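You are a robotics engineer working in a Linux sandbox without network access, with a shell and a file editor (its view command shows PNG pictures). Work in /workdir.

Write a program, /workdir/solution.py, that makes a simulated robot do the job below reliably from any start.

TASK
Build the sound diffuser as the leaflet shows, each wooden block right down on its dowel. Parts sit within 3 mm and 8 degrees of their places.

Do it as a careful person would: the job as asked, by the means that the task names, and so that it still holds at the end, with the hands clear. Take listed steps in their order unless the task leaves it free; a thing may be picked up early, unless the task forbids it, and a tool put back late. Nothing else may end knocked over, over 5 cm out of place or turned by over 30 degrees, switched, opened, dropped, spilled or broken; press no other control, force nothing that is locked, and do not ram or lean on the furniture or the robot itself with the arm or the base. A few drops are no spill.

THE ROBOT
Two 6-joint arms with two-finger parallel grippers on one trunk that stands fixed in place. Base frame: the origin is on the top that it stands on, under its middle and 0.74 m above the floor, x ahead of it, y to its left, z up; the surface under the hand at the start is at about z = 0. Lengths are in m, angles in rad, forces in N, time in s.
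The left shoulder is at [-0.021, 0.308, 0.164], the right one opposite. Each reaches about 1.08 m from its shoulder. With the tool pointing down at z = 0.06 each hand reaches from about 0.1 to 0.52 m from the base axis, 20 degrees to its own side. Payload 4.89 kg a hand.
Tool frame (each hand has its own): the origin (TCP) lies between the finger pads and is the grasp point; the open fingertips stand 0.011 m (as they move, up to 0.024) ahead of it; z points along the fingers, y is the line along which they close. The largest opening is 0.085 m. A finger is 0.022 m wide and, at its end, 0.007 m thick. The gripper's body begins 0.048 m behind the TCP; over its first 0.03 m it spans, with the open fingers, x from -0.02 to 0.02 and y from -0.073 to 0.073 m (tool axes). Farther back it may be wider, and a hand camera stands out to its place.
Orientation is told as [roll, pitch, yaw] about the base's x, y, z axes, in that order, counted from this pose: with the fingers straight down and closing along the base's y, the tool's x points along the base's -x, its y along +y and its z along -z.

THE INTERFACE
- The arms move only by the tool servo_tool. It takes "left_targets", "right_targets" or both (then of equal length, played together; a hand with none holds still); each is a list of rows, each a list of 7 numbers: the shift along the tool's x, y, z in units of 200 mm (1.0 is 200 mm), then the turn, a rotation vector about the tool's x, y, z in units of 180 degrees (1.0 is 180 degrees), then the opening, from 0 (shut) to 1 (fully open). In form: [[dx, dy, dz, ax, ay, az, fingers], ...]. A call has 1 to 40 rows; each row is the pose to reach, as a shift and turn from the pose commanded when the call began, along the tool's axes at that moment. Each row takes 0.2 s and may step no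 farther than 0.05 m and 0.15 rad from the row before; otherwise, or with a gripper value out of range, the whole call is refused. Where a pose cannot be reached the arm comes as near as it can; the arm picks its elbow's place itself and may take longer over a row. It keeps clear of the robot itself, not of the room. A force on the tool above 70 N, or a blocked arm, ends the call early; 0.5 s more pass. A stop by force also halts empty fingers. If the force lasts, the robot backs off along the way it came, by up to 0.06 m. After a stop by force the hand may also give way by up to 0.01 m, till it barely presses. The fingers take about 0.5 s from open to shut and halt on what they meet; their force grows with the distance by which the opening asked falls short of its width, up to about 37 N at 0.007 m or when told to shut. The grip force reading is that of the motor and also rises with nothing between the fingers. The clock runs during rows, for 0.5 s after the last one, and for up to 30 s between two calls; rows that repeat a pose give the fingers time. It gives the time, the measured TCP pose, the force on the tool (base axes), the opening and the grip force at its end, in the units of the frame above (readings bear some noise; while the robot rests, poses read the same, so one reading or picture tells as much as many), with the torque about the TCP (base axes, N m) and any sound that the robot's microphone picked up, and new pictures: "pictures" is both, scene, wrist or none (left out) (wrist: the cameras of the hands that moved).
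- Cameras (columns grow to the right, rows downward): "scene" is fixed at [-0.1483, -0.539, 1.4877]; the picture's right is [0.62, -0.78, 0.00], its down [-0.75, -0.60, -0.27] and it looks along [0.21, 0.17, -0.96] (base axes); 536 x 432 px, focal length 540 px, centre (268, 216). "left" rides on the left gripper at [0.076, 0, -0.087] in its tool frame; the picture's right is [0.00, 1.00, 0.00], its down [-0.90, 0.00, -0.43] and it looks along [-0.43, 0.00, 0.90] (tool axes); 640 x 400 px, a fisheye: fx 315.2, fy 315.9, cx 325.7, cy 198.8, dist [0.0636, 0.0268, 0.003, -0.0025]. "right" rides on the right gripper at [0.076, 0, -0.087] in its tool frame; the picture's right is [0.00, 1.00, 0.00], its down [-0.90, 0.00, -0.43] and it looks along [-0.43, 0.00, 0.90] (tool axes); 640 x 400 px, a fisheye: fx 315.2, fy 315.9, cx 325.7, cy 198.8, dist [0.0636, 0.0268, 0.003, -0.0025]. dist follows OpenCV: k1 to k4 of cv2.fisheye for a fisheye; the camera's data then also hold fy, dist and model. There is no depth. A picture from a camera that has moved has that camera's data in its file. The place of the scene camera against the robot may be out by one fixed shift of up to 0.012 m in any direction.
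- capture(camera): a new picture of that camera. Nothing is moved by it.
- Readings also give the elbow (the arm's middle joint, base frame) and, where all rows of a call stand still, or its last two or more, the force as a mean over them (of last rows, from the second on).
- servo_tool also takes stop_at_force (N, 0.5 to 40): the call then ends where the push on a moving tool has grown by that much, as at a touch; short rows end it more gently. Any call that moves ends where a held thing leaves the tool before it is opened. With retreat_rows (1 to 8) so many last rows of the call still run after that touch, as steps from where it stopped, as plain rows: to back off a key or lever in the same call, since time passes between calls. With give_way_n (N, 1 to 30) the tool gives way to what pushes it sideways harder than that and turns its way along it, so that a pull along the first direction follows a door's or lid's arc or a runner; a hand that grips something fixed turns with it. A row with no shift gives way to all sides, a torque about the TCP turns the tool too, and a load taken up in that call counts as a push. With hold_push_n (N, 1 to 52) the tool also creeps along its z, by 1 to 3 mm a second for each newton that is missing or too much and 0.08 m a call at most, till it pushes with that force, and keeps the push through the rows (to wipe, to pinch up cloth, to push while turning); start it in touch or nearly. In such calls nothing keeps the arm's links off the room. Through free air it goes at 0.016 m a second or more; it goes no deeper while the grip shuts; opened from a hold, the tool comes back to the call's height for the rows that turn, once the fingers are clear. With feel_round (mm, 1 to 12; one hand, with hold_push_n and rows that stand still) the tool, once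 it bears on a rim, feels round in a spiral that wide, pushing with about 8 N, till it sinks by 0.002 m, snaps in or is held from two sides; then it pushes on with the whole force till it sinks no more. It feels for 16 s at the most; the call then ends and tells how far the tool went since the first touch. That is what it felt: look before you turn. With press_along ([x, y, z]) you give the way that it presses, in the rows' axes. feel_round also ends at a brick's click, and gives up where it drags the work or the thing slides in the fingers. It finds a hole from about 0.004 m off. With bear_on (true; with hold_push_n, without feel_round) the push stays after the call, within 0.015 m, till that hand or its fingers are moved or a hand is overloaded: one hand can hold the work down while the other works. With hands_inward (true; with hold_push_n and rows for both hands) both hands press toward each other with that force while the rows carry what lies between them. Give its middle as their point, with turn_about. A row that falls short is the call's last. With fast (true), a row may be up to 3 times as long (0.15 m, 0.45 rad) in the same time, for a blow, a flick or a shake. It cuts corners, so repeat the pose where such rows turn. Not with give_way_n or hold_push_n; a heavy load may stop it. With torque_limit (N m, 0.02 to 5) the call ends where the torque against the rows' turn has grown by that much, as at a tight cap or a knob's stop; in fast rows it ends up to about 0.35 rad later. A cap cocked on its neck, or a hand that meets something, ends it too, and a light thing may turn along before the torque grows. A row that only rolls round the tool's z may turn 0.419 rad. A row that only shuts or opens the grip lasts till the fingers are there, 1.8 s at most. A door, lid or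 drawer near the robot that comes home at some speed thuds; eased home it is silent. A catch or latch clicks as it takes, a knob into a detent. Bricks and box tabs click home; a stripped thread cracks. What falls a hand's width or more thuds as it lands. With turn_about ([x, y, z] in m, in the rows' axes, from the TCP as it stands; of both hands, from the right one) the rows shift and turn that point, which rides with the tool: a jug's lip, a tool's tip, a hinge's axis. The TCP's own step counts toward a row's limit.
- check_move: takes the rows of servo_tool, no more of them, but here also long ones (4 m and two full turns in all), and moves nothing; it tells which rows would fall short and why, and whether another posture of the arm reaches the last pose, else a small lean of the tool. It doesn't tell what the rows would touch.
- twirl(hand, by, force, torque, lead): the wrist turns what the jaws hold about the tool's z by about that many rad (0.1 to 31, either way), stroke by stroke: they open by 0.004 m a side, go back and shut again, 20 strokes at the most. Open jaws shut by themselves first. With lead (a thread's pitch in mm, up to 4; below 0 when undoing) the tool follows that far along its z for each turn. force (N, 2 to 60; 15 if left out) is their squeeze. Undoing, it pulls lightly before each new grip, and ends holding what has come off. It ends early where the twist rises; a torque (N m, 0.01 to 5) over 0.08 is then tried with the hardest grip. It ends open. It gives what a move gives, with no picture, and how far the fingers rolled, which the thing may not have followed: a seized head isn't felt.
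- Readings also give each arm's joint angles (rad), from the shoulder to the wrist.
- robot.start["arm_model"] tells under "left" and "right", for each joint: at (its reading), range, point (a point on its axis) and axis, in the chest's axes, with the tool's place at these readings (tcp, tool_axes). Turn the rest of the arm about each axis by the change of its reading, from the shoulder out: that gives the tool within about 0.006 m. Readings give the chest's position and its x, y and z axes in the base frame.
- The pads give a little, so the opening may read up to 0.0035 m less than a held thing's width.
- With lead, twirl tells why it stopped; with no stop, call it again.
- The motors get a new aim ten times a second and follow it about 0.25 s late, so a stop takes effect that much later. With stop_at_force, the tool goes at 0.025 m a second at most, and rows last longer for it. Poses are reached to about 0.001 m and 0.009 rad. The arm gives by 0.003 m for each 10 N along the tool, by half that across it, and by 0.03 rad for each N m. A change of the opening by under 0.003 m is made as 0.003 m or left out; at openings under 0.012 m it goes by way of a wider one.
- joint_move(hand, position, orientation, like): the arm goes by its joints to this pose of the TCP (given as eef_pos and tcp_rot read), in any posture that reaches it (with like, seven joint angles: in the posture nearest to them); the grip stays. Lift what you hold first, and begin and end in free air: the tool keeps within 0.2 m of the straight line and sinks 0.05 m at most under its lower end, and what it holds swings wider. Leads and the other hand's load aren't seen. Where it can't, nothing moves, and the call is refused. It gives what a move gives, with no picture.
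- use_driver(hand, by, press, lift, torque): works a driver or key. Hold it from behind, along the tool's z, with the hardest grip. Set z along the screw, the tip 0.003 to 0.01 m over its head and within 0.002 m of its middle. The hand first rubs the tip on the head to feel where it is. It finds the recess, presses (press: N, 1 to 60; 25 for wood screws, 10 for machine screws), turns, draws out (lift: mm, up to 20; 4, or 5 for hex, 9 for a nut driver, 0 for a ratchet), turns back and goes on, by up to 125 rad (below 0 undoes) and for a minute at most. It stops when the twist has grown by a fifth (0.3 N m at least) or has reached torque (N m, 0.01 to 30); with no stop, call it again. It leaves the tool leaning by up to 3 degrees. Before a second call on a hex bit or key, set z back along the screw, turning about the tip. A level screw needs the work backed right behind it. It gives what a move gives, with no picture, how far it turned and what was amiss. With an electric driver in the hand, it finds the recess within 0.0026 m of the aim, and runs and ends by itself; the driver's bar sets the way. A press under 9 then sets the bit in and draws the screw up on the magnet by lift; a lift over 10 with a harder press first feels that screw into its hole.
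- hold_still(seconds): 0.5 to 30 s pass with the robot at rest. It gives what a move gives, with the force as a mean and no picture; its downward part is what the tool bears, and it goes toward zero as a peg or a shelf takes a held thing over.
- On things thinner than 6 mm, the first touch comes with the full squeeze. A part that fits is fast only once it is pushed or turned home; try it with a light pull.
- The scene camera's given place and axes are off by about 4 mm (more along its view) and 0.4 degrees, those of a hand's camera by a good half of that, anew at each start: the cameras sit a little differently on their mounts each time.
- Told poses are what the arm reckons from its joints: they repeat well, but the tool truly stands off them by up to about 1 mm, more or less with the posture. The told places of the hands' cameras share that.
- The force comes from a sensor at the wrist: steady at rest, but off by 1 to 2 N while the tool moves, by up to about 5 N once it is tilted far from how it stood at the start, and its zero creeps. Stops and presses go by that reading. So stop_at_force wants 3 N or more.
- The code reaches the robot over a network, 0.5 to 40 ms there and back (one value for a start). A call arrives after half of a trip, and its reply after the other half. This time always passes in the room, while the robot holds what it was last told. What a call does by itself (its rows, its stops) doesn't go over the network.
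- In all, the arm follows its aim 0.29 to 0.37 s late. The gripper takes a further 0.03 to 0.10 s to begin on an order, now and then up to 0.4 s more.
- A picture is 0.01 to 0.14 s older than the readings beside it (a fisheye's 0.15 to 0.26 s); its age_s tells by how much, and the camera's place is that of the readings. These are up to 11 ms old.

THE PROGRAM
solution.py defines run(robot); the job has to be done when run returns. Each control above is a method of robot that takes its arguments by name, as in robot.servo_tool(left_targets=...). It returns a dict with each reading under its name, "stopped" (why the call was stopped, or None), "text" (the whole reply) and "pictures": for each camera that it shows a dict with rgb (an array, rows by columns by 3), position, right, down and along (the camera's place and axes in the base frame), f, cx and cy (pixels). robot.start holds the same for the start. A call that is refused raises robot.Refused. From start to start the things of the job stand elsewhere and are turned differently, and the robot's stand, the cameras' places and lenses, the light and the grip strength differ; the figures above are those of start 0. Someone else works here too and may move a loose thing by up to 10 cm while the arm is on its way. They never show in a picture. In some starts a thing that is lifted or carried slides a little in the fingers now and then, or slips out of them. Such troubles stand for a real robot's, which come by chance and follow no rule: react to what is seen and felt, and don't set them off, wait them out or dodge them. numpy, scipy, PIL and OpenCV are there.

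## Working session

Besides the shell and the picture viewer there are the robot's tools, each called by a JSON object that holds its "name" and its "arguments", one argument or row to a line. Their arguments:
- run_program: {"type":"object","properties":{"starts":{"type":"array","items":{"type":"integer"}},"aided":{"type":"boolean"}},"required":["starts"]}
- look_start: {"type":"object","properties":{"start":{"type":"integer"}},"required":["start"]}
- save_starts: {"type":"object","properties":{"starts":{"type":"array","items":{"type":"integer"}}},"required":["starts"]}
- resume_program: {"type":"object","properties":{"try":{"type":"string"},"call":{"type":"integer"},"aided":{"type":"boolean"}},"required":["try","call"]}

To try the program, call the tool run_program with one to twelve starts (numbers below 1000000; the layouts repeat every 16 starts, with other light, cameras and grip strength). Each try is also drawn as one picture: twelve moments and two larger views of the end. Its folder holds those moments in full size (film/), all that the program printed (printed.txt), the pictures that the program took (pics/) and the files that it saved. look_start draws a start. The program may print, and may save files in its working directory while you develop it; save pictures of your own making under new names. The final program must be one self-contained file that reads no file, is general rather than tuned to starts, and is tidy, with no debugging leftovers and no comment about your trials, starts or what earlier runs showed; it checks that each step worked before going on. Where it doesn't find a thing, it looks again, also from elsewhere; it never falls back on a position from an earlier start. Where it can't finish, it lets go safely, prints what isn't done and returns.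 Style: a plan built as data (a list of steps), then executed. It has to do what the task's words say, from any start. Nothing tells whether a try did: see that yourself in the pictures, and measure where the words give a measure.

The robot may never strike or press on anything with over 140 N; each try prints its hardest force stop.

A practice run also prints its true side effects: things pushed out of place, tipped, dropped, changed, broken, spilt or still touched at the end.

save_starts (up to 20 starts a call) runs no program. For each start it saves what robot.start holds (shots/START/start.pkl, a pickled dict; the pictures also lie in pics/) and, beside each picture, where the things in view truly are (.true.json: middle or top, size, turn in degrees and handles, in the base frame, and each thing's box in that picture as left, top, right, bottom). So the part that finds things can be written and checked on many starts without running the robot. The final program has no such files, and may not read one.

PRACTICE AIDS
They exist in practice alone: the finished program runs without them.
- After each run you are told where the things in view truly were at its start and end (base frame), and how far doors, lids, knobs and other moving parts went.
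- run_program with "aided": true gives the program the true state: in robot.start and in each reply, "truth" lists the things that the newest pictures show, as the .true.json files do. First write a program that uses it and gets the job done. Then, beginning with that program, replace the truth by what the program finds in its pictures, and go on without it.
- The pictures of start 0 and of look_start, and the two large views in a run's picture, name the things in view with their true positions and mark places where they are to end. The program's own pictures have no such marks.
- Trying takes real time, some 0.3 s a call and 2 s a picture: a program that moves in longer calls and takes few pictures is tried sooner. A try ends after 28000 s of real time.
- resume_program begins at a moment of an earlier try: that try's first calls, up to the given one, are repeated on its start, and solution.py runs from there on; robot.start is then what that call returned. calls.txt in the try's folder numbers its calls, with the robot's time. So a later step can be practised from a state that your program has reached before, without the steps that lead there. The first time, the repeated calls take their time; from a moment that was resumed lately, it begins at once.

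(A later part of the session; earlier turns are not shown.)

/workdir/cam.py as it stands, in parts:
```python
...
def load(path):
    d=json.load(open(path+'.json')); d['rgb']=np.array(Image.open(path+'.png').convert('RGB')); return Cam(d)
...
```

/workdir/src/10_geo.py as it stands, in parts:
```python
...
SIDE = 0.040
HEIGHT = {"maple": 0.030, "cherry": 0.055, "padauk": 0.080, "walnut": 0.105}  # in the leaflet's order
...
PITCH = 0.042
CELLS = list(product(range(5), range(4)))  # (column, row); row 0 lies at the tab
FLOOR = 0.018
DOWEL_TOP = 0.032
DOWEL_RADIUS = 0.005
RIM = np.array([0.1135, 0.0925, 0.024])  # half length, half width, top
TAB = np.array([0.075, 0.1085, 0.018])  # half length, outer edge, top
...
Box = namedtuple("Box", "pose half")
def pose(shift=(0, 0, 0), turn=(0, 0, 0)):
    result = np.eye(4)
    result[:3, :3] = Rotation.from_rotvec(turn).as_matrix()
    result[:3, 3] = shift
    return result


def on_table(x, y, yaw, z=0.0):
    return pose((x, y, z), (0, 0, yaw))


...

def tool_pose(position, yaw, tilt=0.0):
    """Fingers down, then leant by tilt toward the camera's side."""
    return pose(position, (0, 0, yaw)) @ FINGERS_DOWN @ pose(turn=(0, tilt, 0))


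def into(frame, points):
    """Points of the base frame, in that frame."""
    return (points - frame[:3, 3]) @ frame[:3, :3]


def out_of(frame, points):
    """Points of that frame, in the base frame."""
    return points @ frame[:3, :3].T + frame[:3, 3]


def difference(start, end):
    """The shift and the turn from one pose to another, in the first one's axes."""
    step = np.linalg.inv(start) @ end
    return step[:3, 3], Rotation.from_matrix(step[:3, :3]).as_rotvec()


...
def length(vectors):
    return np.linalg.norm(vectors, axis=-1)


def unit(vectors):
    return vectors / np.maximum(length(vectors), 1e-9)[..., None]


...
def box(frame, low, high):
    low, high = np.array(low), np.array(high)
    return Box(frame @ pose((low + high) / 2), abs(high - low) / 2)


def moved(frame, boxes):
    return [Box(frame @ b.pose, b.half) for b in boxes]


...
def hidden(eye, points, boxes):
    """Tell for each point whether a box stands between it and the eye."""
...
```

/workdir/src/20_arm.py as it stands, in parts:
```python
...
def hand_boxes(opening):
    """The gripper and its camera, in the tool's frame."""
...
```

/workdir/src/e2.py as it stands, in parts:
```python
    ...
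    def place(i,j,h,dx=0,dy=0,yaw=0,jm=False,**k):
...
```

{"name": "run_program", "arguments": {
  "starts": [1,3,5,10,12,14],
  "aided": true
}}

```text
start 1: the program ran to its end; ended at 112 s after 44 calls; force stops 0; side effects: none; picture: runs/006_start1/film.png
truly, at the start (base frame, m): dowel board middle [0.265, -0.077, 0.016], turned -88.0 degrees; padauk block middle [0.375, -0.496, 0.04], turned -52.0 degrees; maple block middle [0.164, -0.319, 0.015], turned 117.0 degrees; walnut block middle [0.448, -0.381, 0.053], turned -97.0 degrees; cherry block middle [0.26, -0.586, 0.028], turned 76.0 degrees; padauk block middle [0.26, -0.307, 0.04], turned -92.0 degrees; cherry block middle [0.053, -0.301, 0.028], turned -107.0 degrees; walnut block middle [0.334, -0.341, 0.053], turned -91.0 degrees; cherry block middle [0.383, 0.324, 0.028], turned -123.0 degrees; padauk block middle [0.279, -0.232, 0.04], turned -84.0 degrees; maple block middle [0.111, -0.245, 0.015], turned -112.0 degrees; walnut block middle [0.376, -0.273, 0.053], turned -74.0 degrees; maple block middle [0.277, 0.343, 0.015], turned -65.0 degrees; padauk block middle [0.254, 0.257, 0.04], turned -83.0 degrees; maple block middle [0.047, 0.196, 0.015], turned -112.0 degrees; walnut block middle [0.354, 0.193, 0.053], turned -58.0 degrees
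truly, at the end (base frame, m): dowel board middle [0.265, -0.077, 0.016], turned -88.0 degrees; padauk block middle [0.375, -0.496, 0.04], turned -52.0 degrees; maple block middle [0.164, -0.319, 0.015], turned 117.0 degrees; walnut block middle [0.448, -0.381, 0.053], turned -97.0 degrees; cherry block middle [0.26, -0.586, 0.028], turned 76.0 degrees; padauk block middle [0.26, -0.307, 0.04], turned -92.0 degrees; cherry block middle [0.053, -0.301, 0.028], turned -107.0 degrees; walnut block middle [0.334, -0.341, 0.053], turned -91.0 degrees; cherry block middle [0.383, 0.324, 0.028], turned -123.0 degrees; padauk block middle [0.279, -0.232, 0.04], turned -84.0 degrees; maple block middle [0.111, -0.245, 0.015], turned -112.0 degrees; walnut block middle [0.376, -0.273, 0.053], turned -74.0 degrees; maple block middle [0.277, 0.343, 0.015], turned -65.0 degrees; padauk block middle [0.254, 0.257, 0.04], turned -83.0 degrees; maple block middle [0.047, 0.196, 0.015], turned -112.0 degrees; walnut block middle [0.354, 0.193, 0.053], turned -58.0 degrees
cannot look blocks (0.16, 0.373)

start 3: the program ran to its end; ended at 71 s after 35 calls; force stops 0; side effects: none; picture: runs/006_start3/film.png
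truly, at the start (base frame, m): dowel board middle [0.268, -0.4, 0.016], turned -93.0 degrees; padauk block middle [0.33, -0.878, 0.04], turned -88.0 degrees; maple block middle [0.042, -0.715, 0.015], turned -43.0 degrees; walnut block middle [0.276, -0.781, 0.053], turned -128.0 degrees; cherry block middle [0.092, -0.825, 0.028], turned 179.0 degrees; padauk block middle [0.297, -0.698, 0.04], turned -75.0 degrees; cherry block middle [0.178, -0.663, 0.028], turned -90.0 degrees; walnut block middle [0.372, -0.687, 0.053], turned -87.0 degrees; cherry block middle [0.41, 0.026, 0.028], turned -112.0 degrees; padauk block middle [0.245, -0.604, 0.04], turned -71.0 degrees; maple block middle [0.109, -0.532, 0.015], turned -22.0 degrees; walnut block middle [0.362, -0.577, 0.053], turned -97.0 degrees; maple block middle [0.181, 0.005, 0.015], turned -93.0 degrees; padauk block middle [0.413, -0.07, 0.04], turned 88.0 degrees; maple block middle [0.257, -0.123, 0.015], turned -102.0 degrees; walnut block middle [0.432, -0.168, 0.053], turned -78.0 degrees
truly, at the end (base frame, m): dowel board middle [0.268, -0.4, 0.016], turned -93.0 degrees; padauk block middle [0.297, -0.698, 0.04], turned -75.0 degrees; cherry block middle [0.178, -0.663, 0.028], turned -90.0 degrees; walnut block middle [0.372, -0.687, 0.053], turned -87.0 degrees; cherry block middle [0.41, 0.026, 0.028], turned -112.0 degrees; padauk block middle [0.245, -0.604, 0.04], turned -71.0 degrees; maple block middle [0.109, -0.532, 0.015], turned -22.0 degrees; walnut block middle [0.362, -0.577, 0.053], turned -97.0 degrees; maple block middle [0.181, 0.005, 0.015], turned -93.0 degrees; padauk block middle [0.413, -0.07, 0.04], turned 88.0 degrees; maple block middle [0.257, -0.123, 0.015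], turned -102.0 degrees; walnut block middle [0.432, -0.168, 0.053], turned -78.0 degrees; maple block middle [0.111, -0.296, 0.015], turned -106.0 degrees; padauk block middle [0.296, -0.242, 0.04], turned -98.0 degrees; cherry block middle [0.356, -0.13, 0.028], turned -89.0 degrees; walnut block middle [0.367, -0.234, 0.053], turned -72.0 degrees

start 5: the program ran to its end; ended at 59 s after 31 calls; force stops 0; side effects: none; picture: runs/006_start5/film.png
truly, at the start (base frame, m): dowel board middle [0.305, -0.428, 0.016], turned 101.0 degrees; padauk block middle [0.289, -0.837, 0.04], turned -122.0 degrees; maple block middle [0.193, -0.713, 0.015], turned -123.0 degrees; walnut block middle [0.482, -0.658, 0.053], turned -116.0 degrees; cherry block middle [0.09, -0.737, 0.028], turned 87.0 degrees; padauk block middle [0.286, -0.674, 0.04], turned -92.0 degrees; cherry block middle [0.123, -0.583, 0.028], turned -99.0 degrees; walnut block middle [0.361, -0.68, 0.053], turned -76.0 degrees; cherry block middle [0.325, 0.031, 0.028], turned -161.0 degrees; padauk block middle [0.296, -0.618, 0.04], turned -91.0 degrees; maple block middle [0.214, -0.604, 0.015], turned -82.0 degrees; walnut block middle [0.371, -0.601, 0.053], turned -61.0 degrees; maple block middle [0.087, -0.092, 0.015], turned 19.0 degrees; padauk block middle [0.336, -0.08, 0.04], turned -105.0 degrees; maple block middle [0.182, -0.082, 0.015], turned -124.0 degrees; walnut block middle [0.383, -0.164, 0.053], turned -110.0 degrees
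truly, at the end (base frame, m): dowel board middle [0.305, -0.428, 0.016], turned 101.0 degrees; maple block middle [0.193, -0.713, 0.015], turned -123.0 degrees; walnut block middle [0.482, -0.658, 0.053], turned -116.0 degrees; padauk block middle [0.286, -0.674, 0.04], turned -92.0 degrees; cherry block middle [0.123, -0.583, 0.028], turned -99.0 degrees; walnut block middle [0.361, -0.68, 0.053], turned -76.0 degrees; cherry block middle [0.325, 0.031, 0.028], turned -161.0 degrees; padauk block middle [0.296, -0.618, 0.04], turned -91.0 degrees; maple block middle [0.214, -0.604, 0.015], turned -82.0 degrees; walnut block middle [0.371, -0.601, 0.053], turned -61.0 degrees; maple block middle [0.087, -0.092, 0.015], turned 19.0 degrees; padauk block middle [0.336, -0.08, 0.04], turned -105.0 degrees; maple block middle [0.182, -0.082, 0.015], turned -124.0 degrees; walnut block middle [0.383, -0.164, 0.053], turned -110.0 degrees; maple block middle [0.164, -0.23, 0.015], turned -91.0 degrees; padauk block middle [0.299, -0.24, 0.04], turned -56.0 degrees
cannot look cal (0.305, -0.428)

start 10: the program ran to its end; ended at 69 s after 34 calls; force stops 0; side effects: none; picture: runs/006_start10/film.png
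truly, at the start (base frame, m): dowel board middle [0.286, -0.512, 0.016], turned -7.0 degrees; padauk block middle [0.293, -0.958, 0.04], turned 124.0 degrees; maple block middle [0.284, -0.878, 0.015], turned -63.0 degrees; walnut block middle [0.42, -0.854, 0.053], turned -70.0 degrees; cherry block middle [0.056, -0.931, 0.028], turned -55.0 degrees; padauk block middle [0.298, -0.785, 0.04], turned -67.0 degrees; cherry block middle [0.101, -0.767, 0.028], turned -125.0 degrees; walnut block middle [0.377, -0.772, 0.053], turned -89.0 degrees; cherry block middle [0.338, -0.172, 0.028], turned 134.0 degrees; padauk block middle [0.278, -0.709, 0.04], turned -118.0 degrees; maple block middle [0.149, -0.683, 0.015], turned 107.0 degrees; walnut block middle [0.387, -0.687, 0.053], turned -94.0 degrees; maple block middle [0.157, -0.161, 0.015], turned -116.0 degrees; padauk block middle [0.461, -0.174, 0.04], turned -51.0 degrees; maple block middle [0.127, -0.26, 0.015], turned -85.0 degrees; walnut block middle [0.376, -0.249, 0.053], turned -105.0 degrees
truly, at the end (base frame, m): dowel board middle [0.286, -0.512, 0.016], turned -7.0 degrees; padauk block middle [0.293, -0.958, 0.04], turned 124.0 degrees; maple block middle [0.284, -0.878, 0.015], turned -63.0 degrees; walnut block middle [0.42, -0.854, 0.053], turned -70.0 degrees; cherry block middle [0.056, -0.931, 0.028], turned -55.0 degrees; padauk block middle [0.298, -0.785, 0.04], turned -67.0 degrees; cherry block middle [0.101, -0.767, 0.028], turned -125.0 degrees; walnut block middle [0.377, -0.772, 0.053], turned -89.0 degrees; cherry block middle [0.338, -0.172, 0.028], turned 134.0 degrees; padauk block middle [0.278, -0.709, 0.04], turned -118.0 degrees; maple block middle [0.149,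 -0.683, 0.015], turned 107.0 degrees; walnut block middle [0.387, -0.687, 0.053], turned -94.0 degrees; maple block middle [0.157, -0.161, 0.015], turned -116.0 degrees; padauk block middle [0.461, -0.174, 0.04], turned -51.0 degrees; maple block middle [0.127, -0.26, 0.015], turned -85.0 degrees; walnut block middle [0.376, -0.249, 0.053], turned -105.0 degrees

start 12: the program ran to its end; ended at 101 s after 44 calls; force stops 0; side effects: none; picture: runs/006_start12/film.png
truly, at the start (base frame, m): dowel board middle [0.195, -0.218, 0.016], turned 105.0 degrees; padauk block middle [0.336, -0.678, 0.04], turned 30.0 degrees; maple block middle [0.216, -0.572, 0.015], turned -59.0 degrees; walnut block middle [0.434, -0.541, 0.053], turned -101.0 degrees; cherry block middle [0.114, -0.699, 0.028], turned 175.0 degrees; padauk block middle [0.3, -0.518, 0.04], turned -58.0 degrees; cherry block middle [0.218, -0.484, 0.028], turned 56.0 degrees; walnut block middle [0.444, -0.481, 0.053], turned -89.0 degrees; cherry block middle [0.394, 0.1, 0.028], turned -70.0 degrees; padauk block middle [0.371, -0.33, 0.04], turned -102.0 degrees; maple block middle [0.297, -0.447, 0.015], turned -91.0 degrees; walnut block middle [0.386, -0.409, 0.053], turned 2.0 degrees; maple block middle [0.142, 0.172, 0.015], turned -79.0 degrees; padauk block middle [0.309, 0.104, 0.04], turned 71.0 degrees; maple block middle [0.153, -0.011, 0.015], turned -104.0 degrees; walnut block middle [0.394, 0.01, 0.053], turned -106.0 degrees
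truly, at the end (base frame, m): dowel board middle [0.195, -0.218, 0.016], turned 105.0 degrees; padauk block middle [0.336, -0.678, 0.04], turned 30.0 degrees; maple block middle [0.216, -0.572, 0.015], turned -59.0 degrees; walnut block middle [0.434, -0.541, 0.053], turned -101.0 degrees; cherry block middle [0.114, -0.699, 0.028], turned 175.0 degrees; padauk block middle [0.3, -0.518, 0.04], turned -58.0 degrees; cherry block middle [0.218, -0.484, 0.028], turned 56.0 degrees; walnut block middle [0.444, -0.481, 0.053], turned -89.0 degrees; cherry block middle [0.394, 0.1, 0.028], turned -70.0 degrees; padauk block middle [0.371, -0.33, 0.04], turned -102.0 degrees; maple block middle [0.297, -0.447, 0.015], turned -91.0 degrees; walnut block middle [0.386, -0.409, 0.053], turned 2.0 degrees; maple block middle [0.142, 0.172, 0.015], turned -79.0 degrees; padauk block middle [0.309, 0.104, 0.04], turned 71.0 degrees; maple block middle [0.153, -0.011, 0.015], turned -104.0 degrees; walnut block middle [0.394, 0.01, 0.053], turned -106.0 degrees
cannot look blocks (0.16, -0.41800000000000004)

start 14: the program ran to its end; ended at 91 s after 40 calls; force stops 0; side effects: none; picture: runs/006_start14/film.png
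truly, at the start (base frame, m): dowel board middle [0.288, -0.041, 0.016], turned -94.0 degrees; padauk block middle [0.342, -0.44, 0.04], turned -65.0 degrees; maple block middle [0.162, -0.266, 0.015], turned -81.0 degrees; walnut block middle [0.46, -0.33, 0.053], turned -84.0 degrees; cherry block middle [0.261, -0.456, 0.028], turned -23.0 degrees; padauk block middle [0.353, -0.316, 0.04], turned -81.0 degrees; cherry block middle [0.227, -0.274, 0.028], turned -92.0 degrees; walnut block middle [0.462, -0.201, 0.053], turned -74.0 degrees; cherry block middle [0.339, 0.4, 0.028], turned -72.0 degrees; padauk block middle [0.279, -0.21, 0.04], turned -91.0 degrees; maple block middle [0.221, -0.205, 0.015], turned -98.0 degrees; walnut block middle [0.356, -0.247, 0.053], turned -90.0 degrees; maple block middle [0.15, 0.279, 0.015], turned -54.0 degrees; padauk block middle [0.38, 0.33, 0.04], turned -88.0 degrees; maple block middle [0.273, 0.321, 0.015], turned -22.0 degrees; walnut block middle [0.385, 0.257, 0.053], turned -63.0 degrees
truly, at the end (base frame, m): dowel board middle [0.288, -0.041, 0.016], turned -94.0 degrees; padauk block middle [0.342, -0.44, 0.04], turned -65.0 degrees; maple block middle [0.162, -0.266, 0.015], turned -81.0 degrees; walnut block middle [0.46, -0.33, 0.053], turned -84.0 degrees; cherry block middle [0.261, -0.456, 0.028], turned -23.0 degrees; padauk block middle [0.353, -0.316, 0.04], turned -81.0 degrees; cherry block middle [0.227, -0.274, 0.028], turned -92.0 degrees; walnut block middle [0.462, -0.201, 0.053], turned -74.0 degrees; cherry block middle [0.339, 0.4, 0.028], turned -72.0 degrees; padauk block middle [0.279, -0.21, 0.04], turned -91.0 degrees; maple block middle [0.221, -0.205, 0.015], turned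 -98.0 degrees; walnut block middle [0.356, -0.247, 0.053], turned -90.0 degrees; maple block middle [0.15, 0.279, 0.015], turned -54.0 degrees; padauk block middle [0.38, 0.33, 0.04], turned -88.0 degrees; maple block middle [0.273, 0.321, 0.015], turned -22.0 degrees; walnut block middle [0.385, 0.257, 0.053], turned -63.0 degrees
cannot look blocks (0.16, -0.491)
cannot look blocks (0.16, 0.40900000000000003)
```

```bash
cd /workdir; ls runs; cat runs/*/printed.txt | grep -E "BAD|cannot|no path"
```

```text
002_start14
003_start0
004_start0
005_start0
006_start1
006_start10
006_start12
006_start14
006_start3
006_start5
cannot look blocks (0.16, 0.373)
cannot look blocks (0.16, -0.41800000000000004)
cannot look blocks (0.16, -0.491)
cannot look blocks (0.16, 0.40900000000000003)
cannot look cal (0.305, -0.428)
```

```bash
cd /workdir
python3 - <<'E'
import pickle
from PIL import Image, ImageDraw
log=pickle.load(open('runs/006_start12/log.pkl','rb'))
log=log[:12]
W=Image.new('RGB',(1920,1600))
for k,e in enumerate(log):
    i=Image.fromarray(e['pic']['rgb']);ImageDraw.Draw(i).text((3,3),e['tag']+' '+e['side']+str(e['tcp'][:3,3].round(2)),fill=(0,255,0));W.paste(i,((k%3)*640,(k//3)*400))
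W.save('v/a.png')
E
```

```text
(no output)
```

View /workdir/v/a.png

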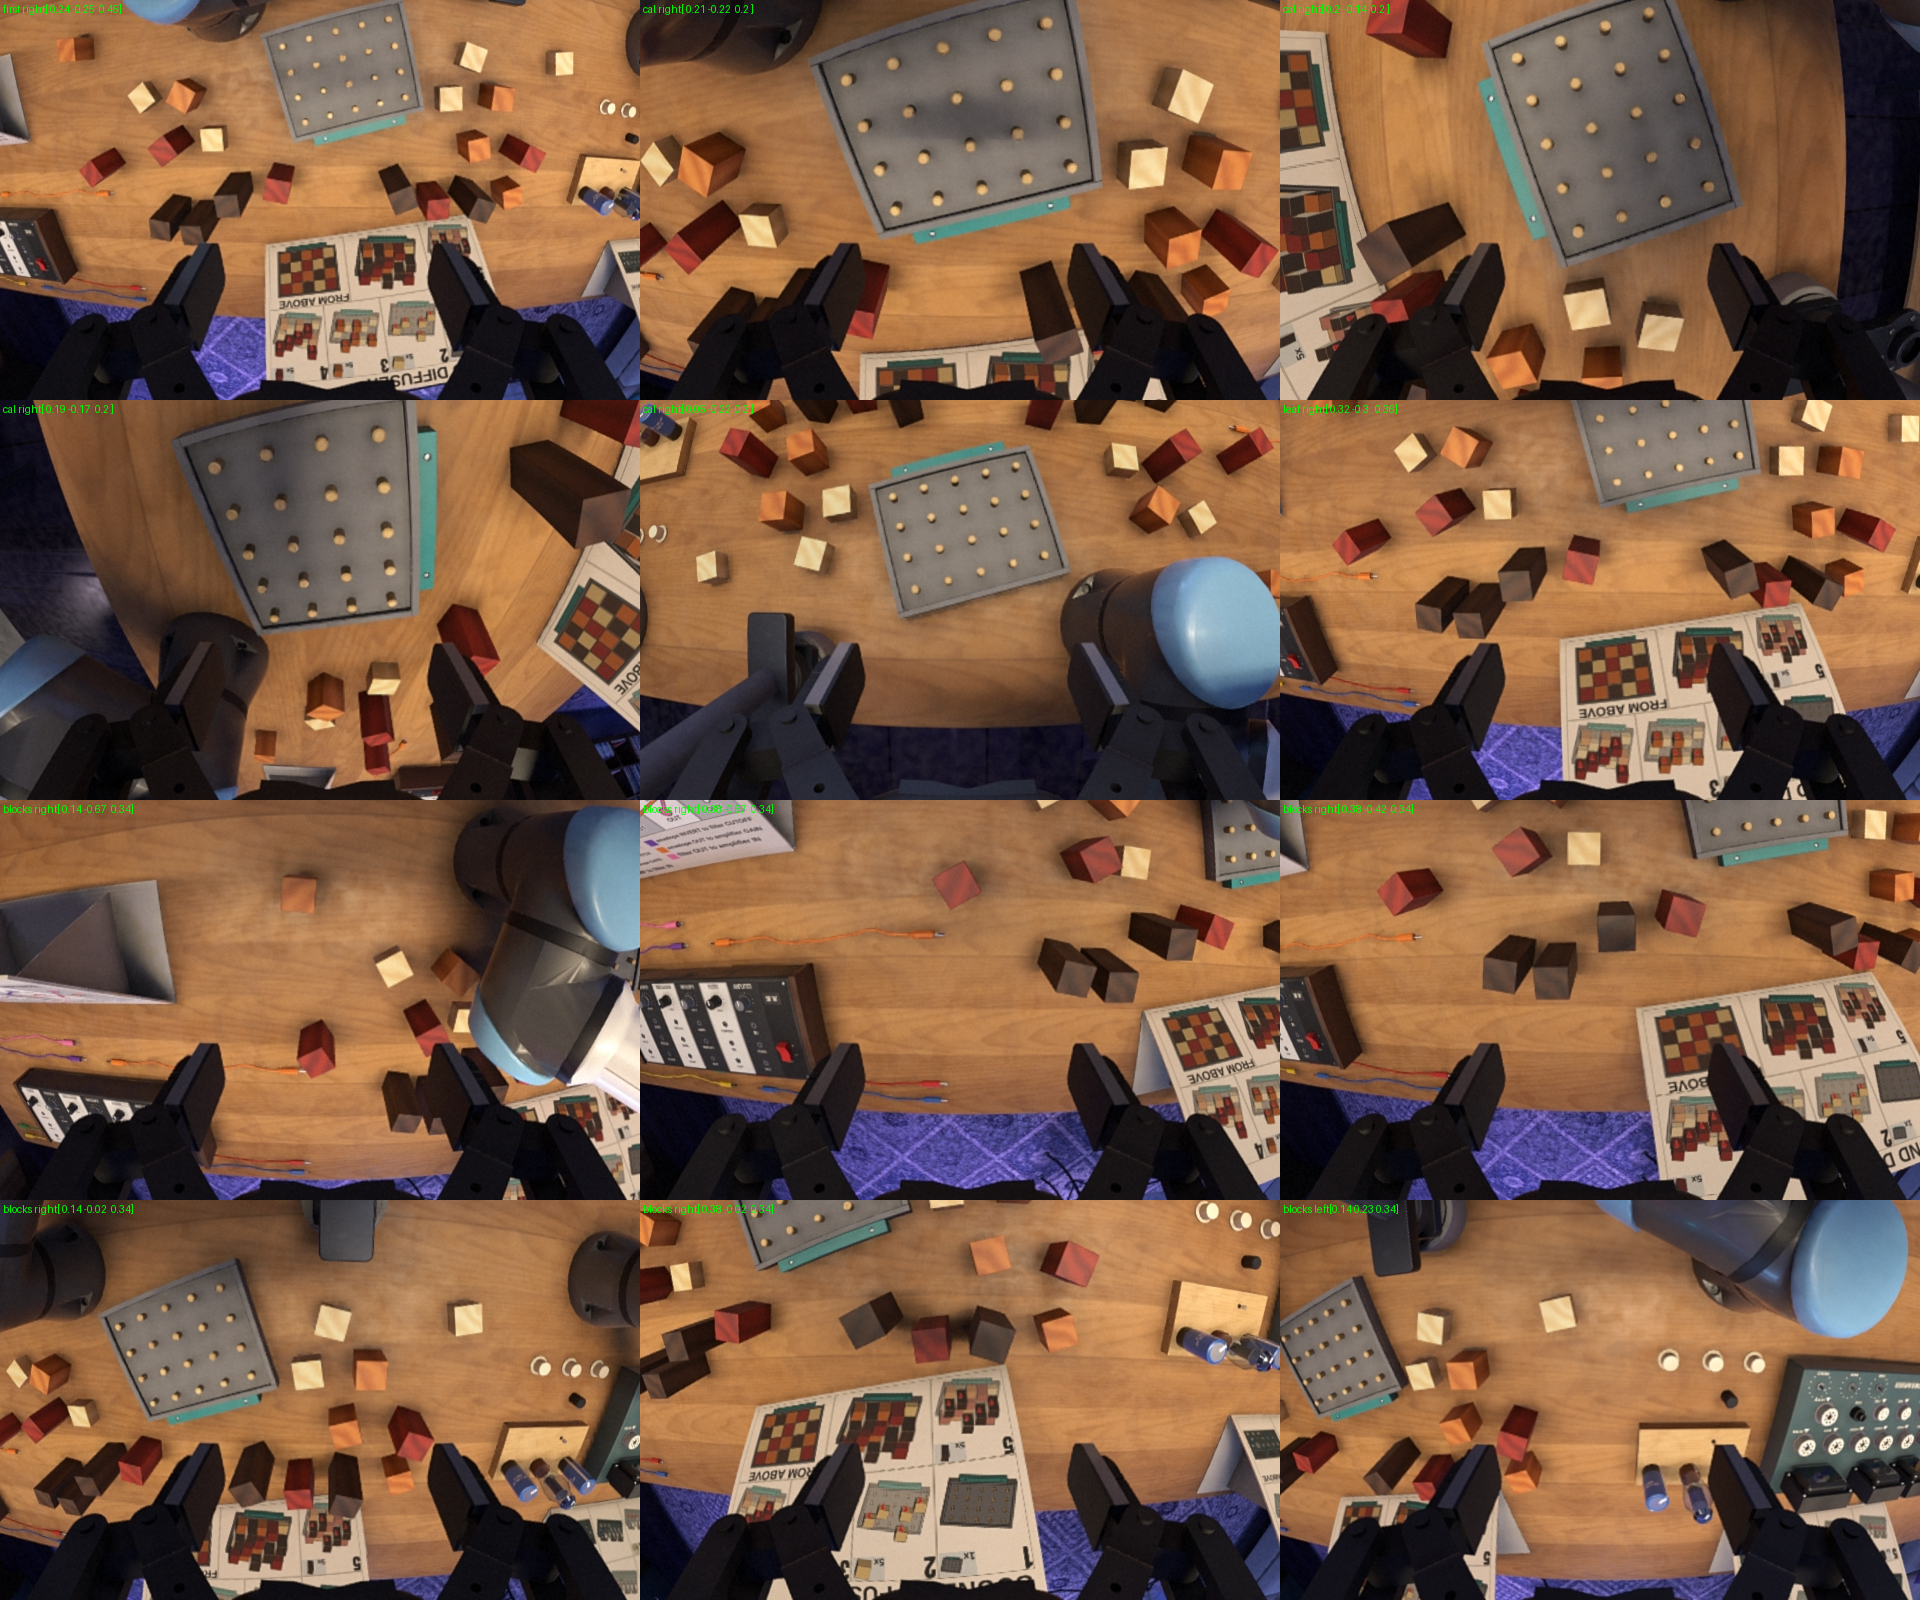

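```bash
cd /workdir; cat > src/30_see.py <<'E'
# ------------------------------------------------------------------ pictures

Fit = namedtuple("Fit", "pose support points pixels normals")


class View:
    """A picture from a hand's fisheye camera, with the boxes of the robot that block its sight."""

    def __init__(self, picture, mount, blinds):
        axes = np.column_stack([picture["right"], picture["down"], picture["along"]])
        self.told = pose(picture["position"], Rotation.from_matrix(axes).as_rotvec())
        self.pose = self.told @ mount
        self.focal = np.array([picture["f"], picture["fy"]])
        self.centre = np.array([picture["cx"], picture["cy"]])
        self.lens = np.append(picture["dist"][::-1], 1)
        self.rgb = np.asarray(picture["rgb"], np.float32)
        self.blinds = blinds

    @property
    def eye(self):
        return self.pose[:3, 3]

    def project(self, points):
        local = into(self.pose, points)
        angle = np.arctan2(length(local[..., :2]), local[..., 2])
        return unit(local[..., :2]) * (angle * np.polyval(self.lens, angle ** 2))[..., None] * self.focal + self.centre

    def on_level(self, pixels, z):
        """Where the rays through these pixels meet a level plane."""
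        plane = (pixels - self.centre) / self.focal
        angle = length(plane)
        for _ in range(10):
            angle = length(plane) / np.polyval(self.lens, angle ** 2)
        rays = np.append(unit(plane) * np.sin(angle)[..., None], np.cos(angle)[..., None], axis=-1) @ self.pose[:3, :3].T
        return self.eye + rays * (z - self.eye[2]) / np.minimum(rays[..., 2:], -0.05)

    def frames(self, points):
        pixels = self.project(points)
        ahead = into(self.pose, points)[..., 2] > 0
        return ahead & ((pixels > 3) & (pixels < np.array(self.rgb.shape[1::-1]) - 4)).all(-1)

    def sees(self, points, boxes=()):
        return self.frames(points) & ~hidden(self.eye, points, [*self.blinds, *boxes])

    def sample(self, pixels):
        grid = pixels.reshape(len(pixels), -1, 2).astype(np.float32)
        colours = cv2.remap(self.rgb, grid, None, cv2.INTER_LINEAR, borderMode=cv2.BORDER_REPLICATE)
        return colours.reshape(pixels.shape[:-1] + (3,))

    def colours(self, points):
        return self.sample(self.project(points))


def contrast(a, b):
    """How unlike two colours are, for their brightness; a change of hue counts more than one of shade."""
    weights = np.array([[1 / 3, 1, 0], [1 / 3, -1, 1], [1 / 3, 0, -1]], np.float32)
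    return length((a - b) @ weights) / ((a + b).mean(-1) / 2 + 25)


def edge_pieces(start, end, piece=0.012):
    """A straight edge, short of its corners, as pieces of five points each."""
    size = length(end - start)
    count = max(int(round((size - 0.005) / piece)), 1)
    margin = 0.0025 / size
    return (start + (end - start) * np.linspace(margin, 1 - margin, 5 * count)[:, None]).reshape(count, 5, 3)


def box_outline(solid, eye, piece=0.012):
    """The edges of those faces of a box that are turned well toward the eye."""
    toward = unit(into(solid.pose, eye) - np.concatenate([np.diag(solid.half), -np.diag(solid.half)]))
    shown = {(axis, sign): sign * toward[axis + 3 * (sign < 0), axis] > 0.13 for axis in range(3) for sign in (1, -1)}
    edges = []
    for axis, first, second in product(range(3), (1, -1), (1, -1)):
        if shown[(axis + 1) % 3, first] or shown[(axis + 2) % 3, second]:
            ends = [np.roll([end, first, second], axis) * solid.half for end in (-1, 1)]
            edges.append(out_of(solid.pose, edge_pieces(*ends, piece)))
    return np.concatenate(edges)


def shrunk(boxes):
    return [Box(b.pose, b.half - 0.0004) for b in boxes]


def fit_outline(view, frame, edges, solids, others, reach):
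    """Move a thing's pose till its edges lie on edges of the picture.

    The edges and the thing's own solids are given in its frame. The reach tells how far it may
    shift and turn along its own axes. The support is the share of its visible edges that were found.
    """
    reach = np.array(reach, float)
    free = np.nonzero(reach)[0]
    for coarse in (True, False, False):
        points = edges[view.sees(out_of(frame, edges), shrunk(moved(frame, solids)) + others).all(-1)]
        if len(points) < 6:
            return Fit(frame, 0.0, points[:0, 2], np.zeros((0, 2)), np.zeros((0, 2)))
        pixels = view.project(out_of(frame, points))
        normals = unit(np.gradient(pixels, axis=1))[..., ::-1] * [1, -1]
        nudged = [view.project(out_of(frame @ pose(*np.split(step, 2)), points[:, 2])) for step in 1e-3 * np.diag(reach)[free]]
        slopes = 1e3 * ((nudged - pixels[:, 2]) * normals[:, 2]).sum(-1).T  # pixels per whole reach
        span = min(abs(slopes).sum(-1).max() + 3, 45) if coarse else 3.5
        offsets = np.arange(-round(span) - 1, round(span) + 1.1, 0.5)
        profiles = view.sample(pixels[:, :, None] + offsets[:, None] * normals[:, :, None]).mean(1)
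        strength, offsets = contrast(profiles[:, 4:], profiles[:, :-4]), offsets[2:-2]
        if coarse:
            change = best_alignment(strength, offsets, slopes)
        else:
            found, weights = nearest_edges(strength, offsets)
            change = np.zeros(len(free))
            for _ in range(8):
                trust = weights / (1 + ((slopes @ change - found) / 0.6) ** 2)
                change = np.linalg.solve(slopes.T * trust @ slopes + 0.2 * np.eye(len(free)), slopes.T * trust @ found)
        step = np.zeros(6)
        step[free] = change * reach[free]
        frame = frame @ pose(*np.split(step, 2))
    good = (weights > 0) & (abs(slopes @ change - found) < 1.2)
    marks = pixels[:, 2] + found[:, None] * normals[:, 2]
    return Fit(frame, good.mean(), points[good, 2], marks[good], normals[good, 2])


def best_alignment(strength, offsets, slopes):
    """Try all changes of pose on a grid; return the one that lays most pieces on edges."""
    peaks = strength / (strength + 0.08) * (strength >= ndimage.maximum_filter1d(strength, 3, axis=1))
    votes = ndimage.gaussian_filter1d(peaks, 2.0, axis=1)
    counts = np.minimum(np.percentile(abs(slopes), 90, axis=0).astype(int), 16)
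    grid = np.stack(np.meshgrid(*[np.arange(-n, n + 1) / max(n, 1) for n in counts]), axis=-1).reshape(-1, len(counts))
    index = np.clip(np.rint((grid @ slopes.T - offsets[0]) * 2).astype(int), 0, len(offsets) - 1)
    scores = votes[np.arange(len(votes)), index].sum(-1)
    return grid[np.argmax(scores * (1 - 0.04 * (grid ** 2).sum(-1)))]


def nearest_edges(strength, offsets):
    """For each piece, the offset of the edge that is most likely its own, and a weight for it."""
    before, here, after = strength[:, :-2], strength[:, 1:-1], strength[:, 2:]
    worth = here / (here + 0.08) * ((here > before) & (here >= after) & (here > 0.035))
    at = np.arange(len(here)), np.argmax(worth * np.exp(-offsets[1:-1] ** 2 / 6), axis=1)
    fine = 0.25 * (after[at] - before[at]) / np.maximum(2 * here[at] - before[at] - after[at], 1e-6)
    return offsets[1:-1][at[1]] + np.clip(fine, -0.25, 0.25), worth[at]


E
cat > src/35_board.py <<'E'
# ------------------------------------------------------------------ the board


def cell_pose(cell, z):
    return pose(((cell[0] - 2) * PITCH, (cell[1] - 1.5) * PITCH, z))


def block_half(wood):
    return np.array([SIDE, SIDE, HEIGHT[wood]]) / 2


def seat(cell, wood):
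    """The middle of a block that is right down on its dowel, in the board's frame."""
    return cell_pose(cell, FLOOR + HEIGHT[wood] / 2)


def board_solids(built):
    """The tray, the tab and the blocks that are in place, in the board's frame."""
    return [box(np.eye(4), RIM * [-1, -1, 0], RIM),
            box(np.eye(4), (-TAB[0], -TAB[1], 0), (TAB[0], -RIM[1], TAB[2]))] \
        + [Box(seat(cell, wood), block_half(wood)) for cell, wood in built.items()]


def board_outline(built, eye):
    """The rim's outer edge, the free dowels' tops and the upper edges of the blocks in place."""
    corners = RIM * np.array([[1, 1, 1], [-1, 1, 1], [-1, -1, 1], [1, -1, 1]])
    edges = [edge_pieces(a, b, 0.02) for a, b in zip(corners, np.roll(corners, 1, axis=0))]
    angles = np.linspace(0, 2 * np.pi, 30, endpoint=False).reshape(6, 5)
    ring = DOWEL_RADIUS * np.stack([np.cos(angles), np.sin(angles), 0 * angles], axis=-1)
    for cell in CELLS:
        if cell in built:
            pieces = box_outline(Box(seat(cell, built[cell]), block_half(built[cell])), eye)
            edges.append(pieces[pieces[:, 0, 2] > FLOOR + HEIGHT[built[cell]] - 0.02])
        else:
            edges.append(out_of(cell_pose(cell, DOWEL_TOP - 0.001), ring))
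    return np.concatenate(edges)


def fit_board(view, board, built, others, reach):
    return fit_outline(view, board, board_outline(built, into(board, view.eye)), board_solids(built), others, reach)


def calibrate(views, fits):
    """From several fits of the board, find how the camera truly sits on its mount, and the board's pose."""
    def misses(values):
        board = fits[0].pose @ on_table(*values[6:])
        result = [values[:6] * [1, 1, 1, 0.3, 0.3, 0.3] / 0.01]
        for view, fit in zip(views, fits):
            view.pose = view.told @ pose(values[:3], values[3:6])
            result.append(((view.project(out_of(board, fit.points)) - fit.pixels) * fit.normals).sum(-1))
        return np.concatenate(result)

    values = least_squares(misses, np.zeros(9), x_scale=1e-3, loss="soft_l1", f_scale=0.5).x
    return pose(values[:3], values[3:6]), fits[0].pose @ on_table(*values[6:]), np.median(abs(misses(values)))


E
cat > dev.py <<'E'
import glob,pickle,sys,time
for f in sorted(glob.glob('/workdir/src/[0-9]*.py')): exec(compile(open(f).read(),f,'exec'))
from PIL import Image, ImageDraw
np.set_printoptions(precision=4,suppress=True,linewidth=170)
def logs():
    out={}
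    for f in sorted(glob.glob('/workdir/runs/00[67]_start*/log.pkl')):
        out[int(f.split('start')[1].split('/')[0])]=pickle.load(open(f,'rb'))
    return dict(sorted(out.items()))
def mkview(e,mount=np.eye(4)): return View(e['pic'],mount,moved(e['tcp'],hand_boxes(e['width'])))
def truth(log):
    T={}
    for e in log:
        for t in e['truth']: T[t['name'],tuple(t['centre'])]=t
    b=[t for t in T.values() if t['name']=='dowel board'][0]
    board=on_table(*b['centre'][:2],np.radians(b['yaw']))@pose((0,0.008,0))
    return board,[(t['name'].split()[0],on_table(*t['centre'][:2],np.radians(t['yaw']),HEIGHT[t['name'].split()[0]]/2)) for t in T.values() if t is not b]
def draw(view,items,scale=2,crop=None):
    im=Image.fromarray(view.rgb.astype('uint8')).resize((640*scale,400*scale),Image.BICUBIC);d=ImageDraw.Draw(im)
    for pts,col in items:
        uv=pts if pts.shape[-1]==2 else view.project(pts)
        for u,v in ((uv.reshape(-1,2)+0.5)*scale-0.5): d.ellipse((u-0.8,v-0.8,u+0.8,v+0.8),fill=col)
    return im.crop([c*scale for c in crop]) if crop else im
def sheet(ims,cols,out='/workdir/v/a.png'):
    w=max(i.width for i in ims);h=max(i.height for i in ims)
    W=Image.new('RGB',(w*cols,h*((len(ims)+cols-1)//cols)))
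    for k,i in enumerate(ims): W.paste(i,((k%cols)*w,(k//cols)*h))
    W.save(out)
E
cat > t1.py <<'E'
exec(open('dev.py').read())
mounts={}
for s,log in logs().items():
    board,blocks=truth(log)
    others=[Box(p,block_half(w)) for w,p in blocks]
    for side in('right','left'):
        E=[e for e in log if e['tag']=='cal' and e['side']==side]
        if not E: continue
        V=[mkview(e) for e in E];t=time.time()
        F=[fit_board(v,board,{},others,(0.005,0.005,0.004,0,0,0.02)) for v in V]
        F[0]=F[0]._replace(pose=board)
        m,b,res=calibrate(V,F)
        F2=[fit_board(v,b,{},others,(0.002,0.002,0,0,0,0.01)) for v in V]
        m,b,res=calibrate(V,F2)
        mounts[s,side]=(m,b)
        F3=[fit_board(v,b,{},others,(0.002,0.002,0.001,0,0,0.01)) for v in V]
        print(s,side,len(blocks),[round(f.support,2) for f in F3],(np.concatenate(difference(np.eye(4),m))*1000).round(1),(np.concatenate(difference(board,b))*1000).round(1)[[0,1,5]],round(res,2),'per view',[(np.concatenate(difference(b,f.pose))*1000).round(1)[[0,1,2,5]].tolist() for f in F3],round(time.time()-t,1))
        if s==12 and side=='right':
            draw(V[2],[(out_of(b,board_outline({},into(b,V[2].eye))),'lime'),(F3[2].pixels,'red'),(box_outline(moved(b,board_solids({}))[1],V[2].eye),'yellow')],4,(150,0,480,260)).save('v/a.png')
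pickle.dump(mounts,open('mounts.pkl','wb'))
E
python3 t1.py
```

```text
1 right 16 [np.float64(0.98), np.float64(0.94), np.float64(0.95), np.float64(1.0)] [ 3.   2.  -2.   0.4 -3.   7.2] [ -1.3  -0.8 -13.1] 0.37 per view [[-0.3, -0.1, -0.2, 0.0], [0.1, 0.3, -0.4, 3.3], [0.2, -0.2, 0.0, -4.1], [0.2, -0.2, 0.4, 2.7]] 0.3
1 left 16 [np.float64(0.89), np.float64(0.94), np.float64(0.92), np.float64(1.0)] [ 0.3  0.8 -4.1 -0.7 -5.6 19. ] [ -0.6  -0.3 -24.4] 0.52 per view [[0.7, -0.9, -0.6, 3.1], [-0.9, 0.2, 0.3, 4.9], [0.1, 0.4, 0.2, -4.7], [0.1, 0.0, 0.3, 1.1]] 0.2
3 right 16 [np.float64(0.96), np.float64(0.93), np.float64(0.94), np.float64(1.0)] [  5.6   2.8   1.1   9.4 -20.1  35.7] [ -0.6   0.4 -33.7] 0.46 per view [[0.6, 0.2, -0.8, -1.1], [-0.4, -0.2, 0.3, 5.8], [-0.5, 0.1, -0.1, -9.9], [0.2, -0.4, 0.6, 4.4]] 0.2
5 right 16 [np.float64(0.98), np.float64(0.95), np.float64(0.97)] [ 1.3  5.3 -0.4 10.1 -3.8 20.9] [  0.5   1.1 -21.9] 0.44 per view [[-0.8, -0.1, -0.6, 0.2], [0.3, 0.3, -0.1, 1.8], [0.4, -0.3, -0.0, -1.9]] 0.2
10 right 15 [np.float64(0.96), np.float64(0.98), np.float64(0.97), np.float64(0.68)] [ 3.7  3.1 -3.5 -0.5 -3.7 -5. ] [-0.3  0.4 -6.4] 0.42 per view [[0.1, -0.4, -0.2, 1.2], [-0.3, 0.3, 0.0, 3.4], [0.2, 0.1, -0.4, -5.2], [0.0, -0.0, 0.3, 0.2]] 0.3
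12 right 15 [np.float64(0.94), np.float64(0.92), np.float64(0.97), np.float64(0.99)] [ 2.6  3.2 -3.5  6.9 -9.   8.9] [  1.2   0.1 -16.2] 0.37 per view [[-0.1, -0.2, -0.5, 0.3], [0.1, -0.1, 0.3, 3.6], [-0.1, 0.1, -0.6, -6.6], [-0.2, 0.3, 0.4, 4.0]] 0.3
12 left 15 [np.float64(0.95), np.float64(0.96), np.float64(0.94), np.float64(0.98)] [  3.    0.8  -0.8  -3.6 -10.4  18.7] [ -0.6  -0.3 -20.5] 0.4 per view [[-0.3, 0.5, -0.6, -0.2], [0.7, -0.1, -0.7, 2.2], [-0.1, -0.3, 0.1, -1.3], [-0.1, -0.2, 0.3, 0.9]] 0.3
14 right 15 [np.float64(0.9), np.float64(0.91), np.float64(0.95), np.float64(0.99)] [-3.3  4.1 -1.5  4.9  4.6 -5.4] [-1.5 -0.6 12.2] 0.33 per view [[-0.1, 0.1, -0.1, 0.7], [0.1, 0.0, 0.1, -0.8], [0.3, 0.0, -0.4, 0.8], [-0.0, -0.1, 0.1, -0.0]] 0.3
14 left 15 [np.float64(0.98), np.float64(0.98), np.float64(0.96), np.float64(1.0)] [-0.5  3.1 -9.8  6.6  9.   5.6] [ 0.1 -0.1  2.8] 0.32 per view [[0.6, 0.0, -0.7, 1.3], [-0.3, -0.2, 0.2, 1.0], [-0.0, 0.4, -0.3, -0.1], [-0.1, -0.3, 0.5, -3.3]] 0.2
```

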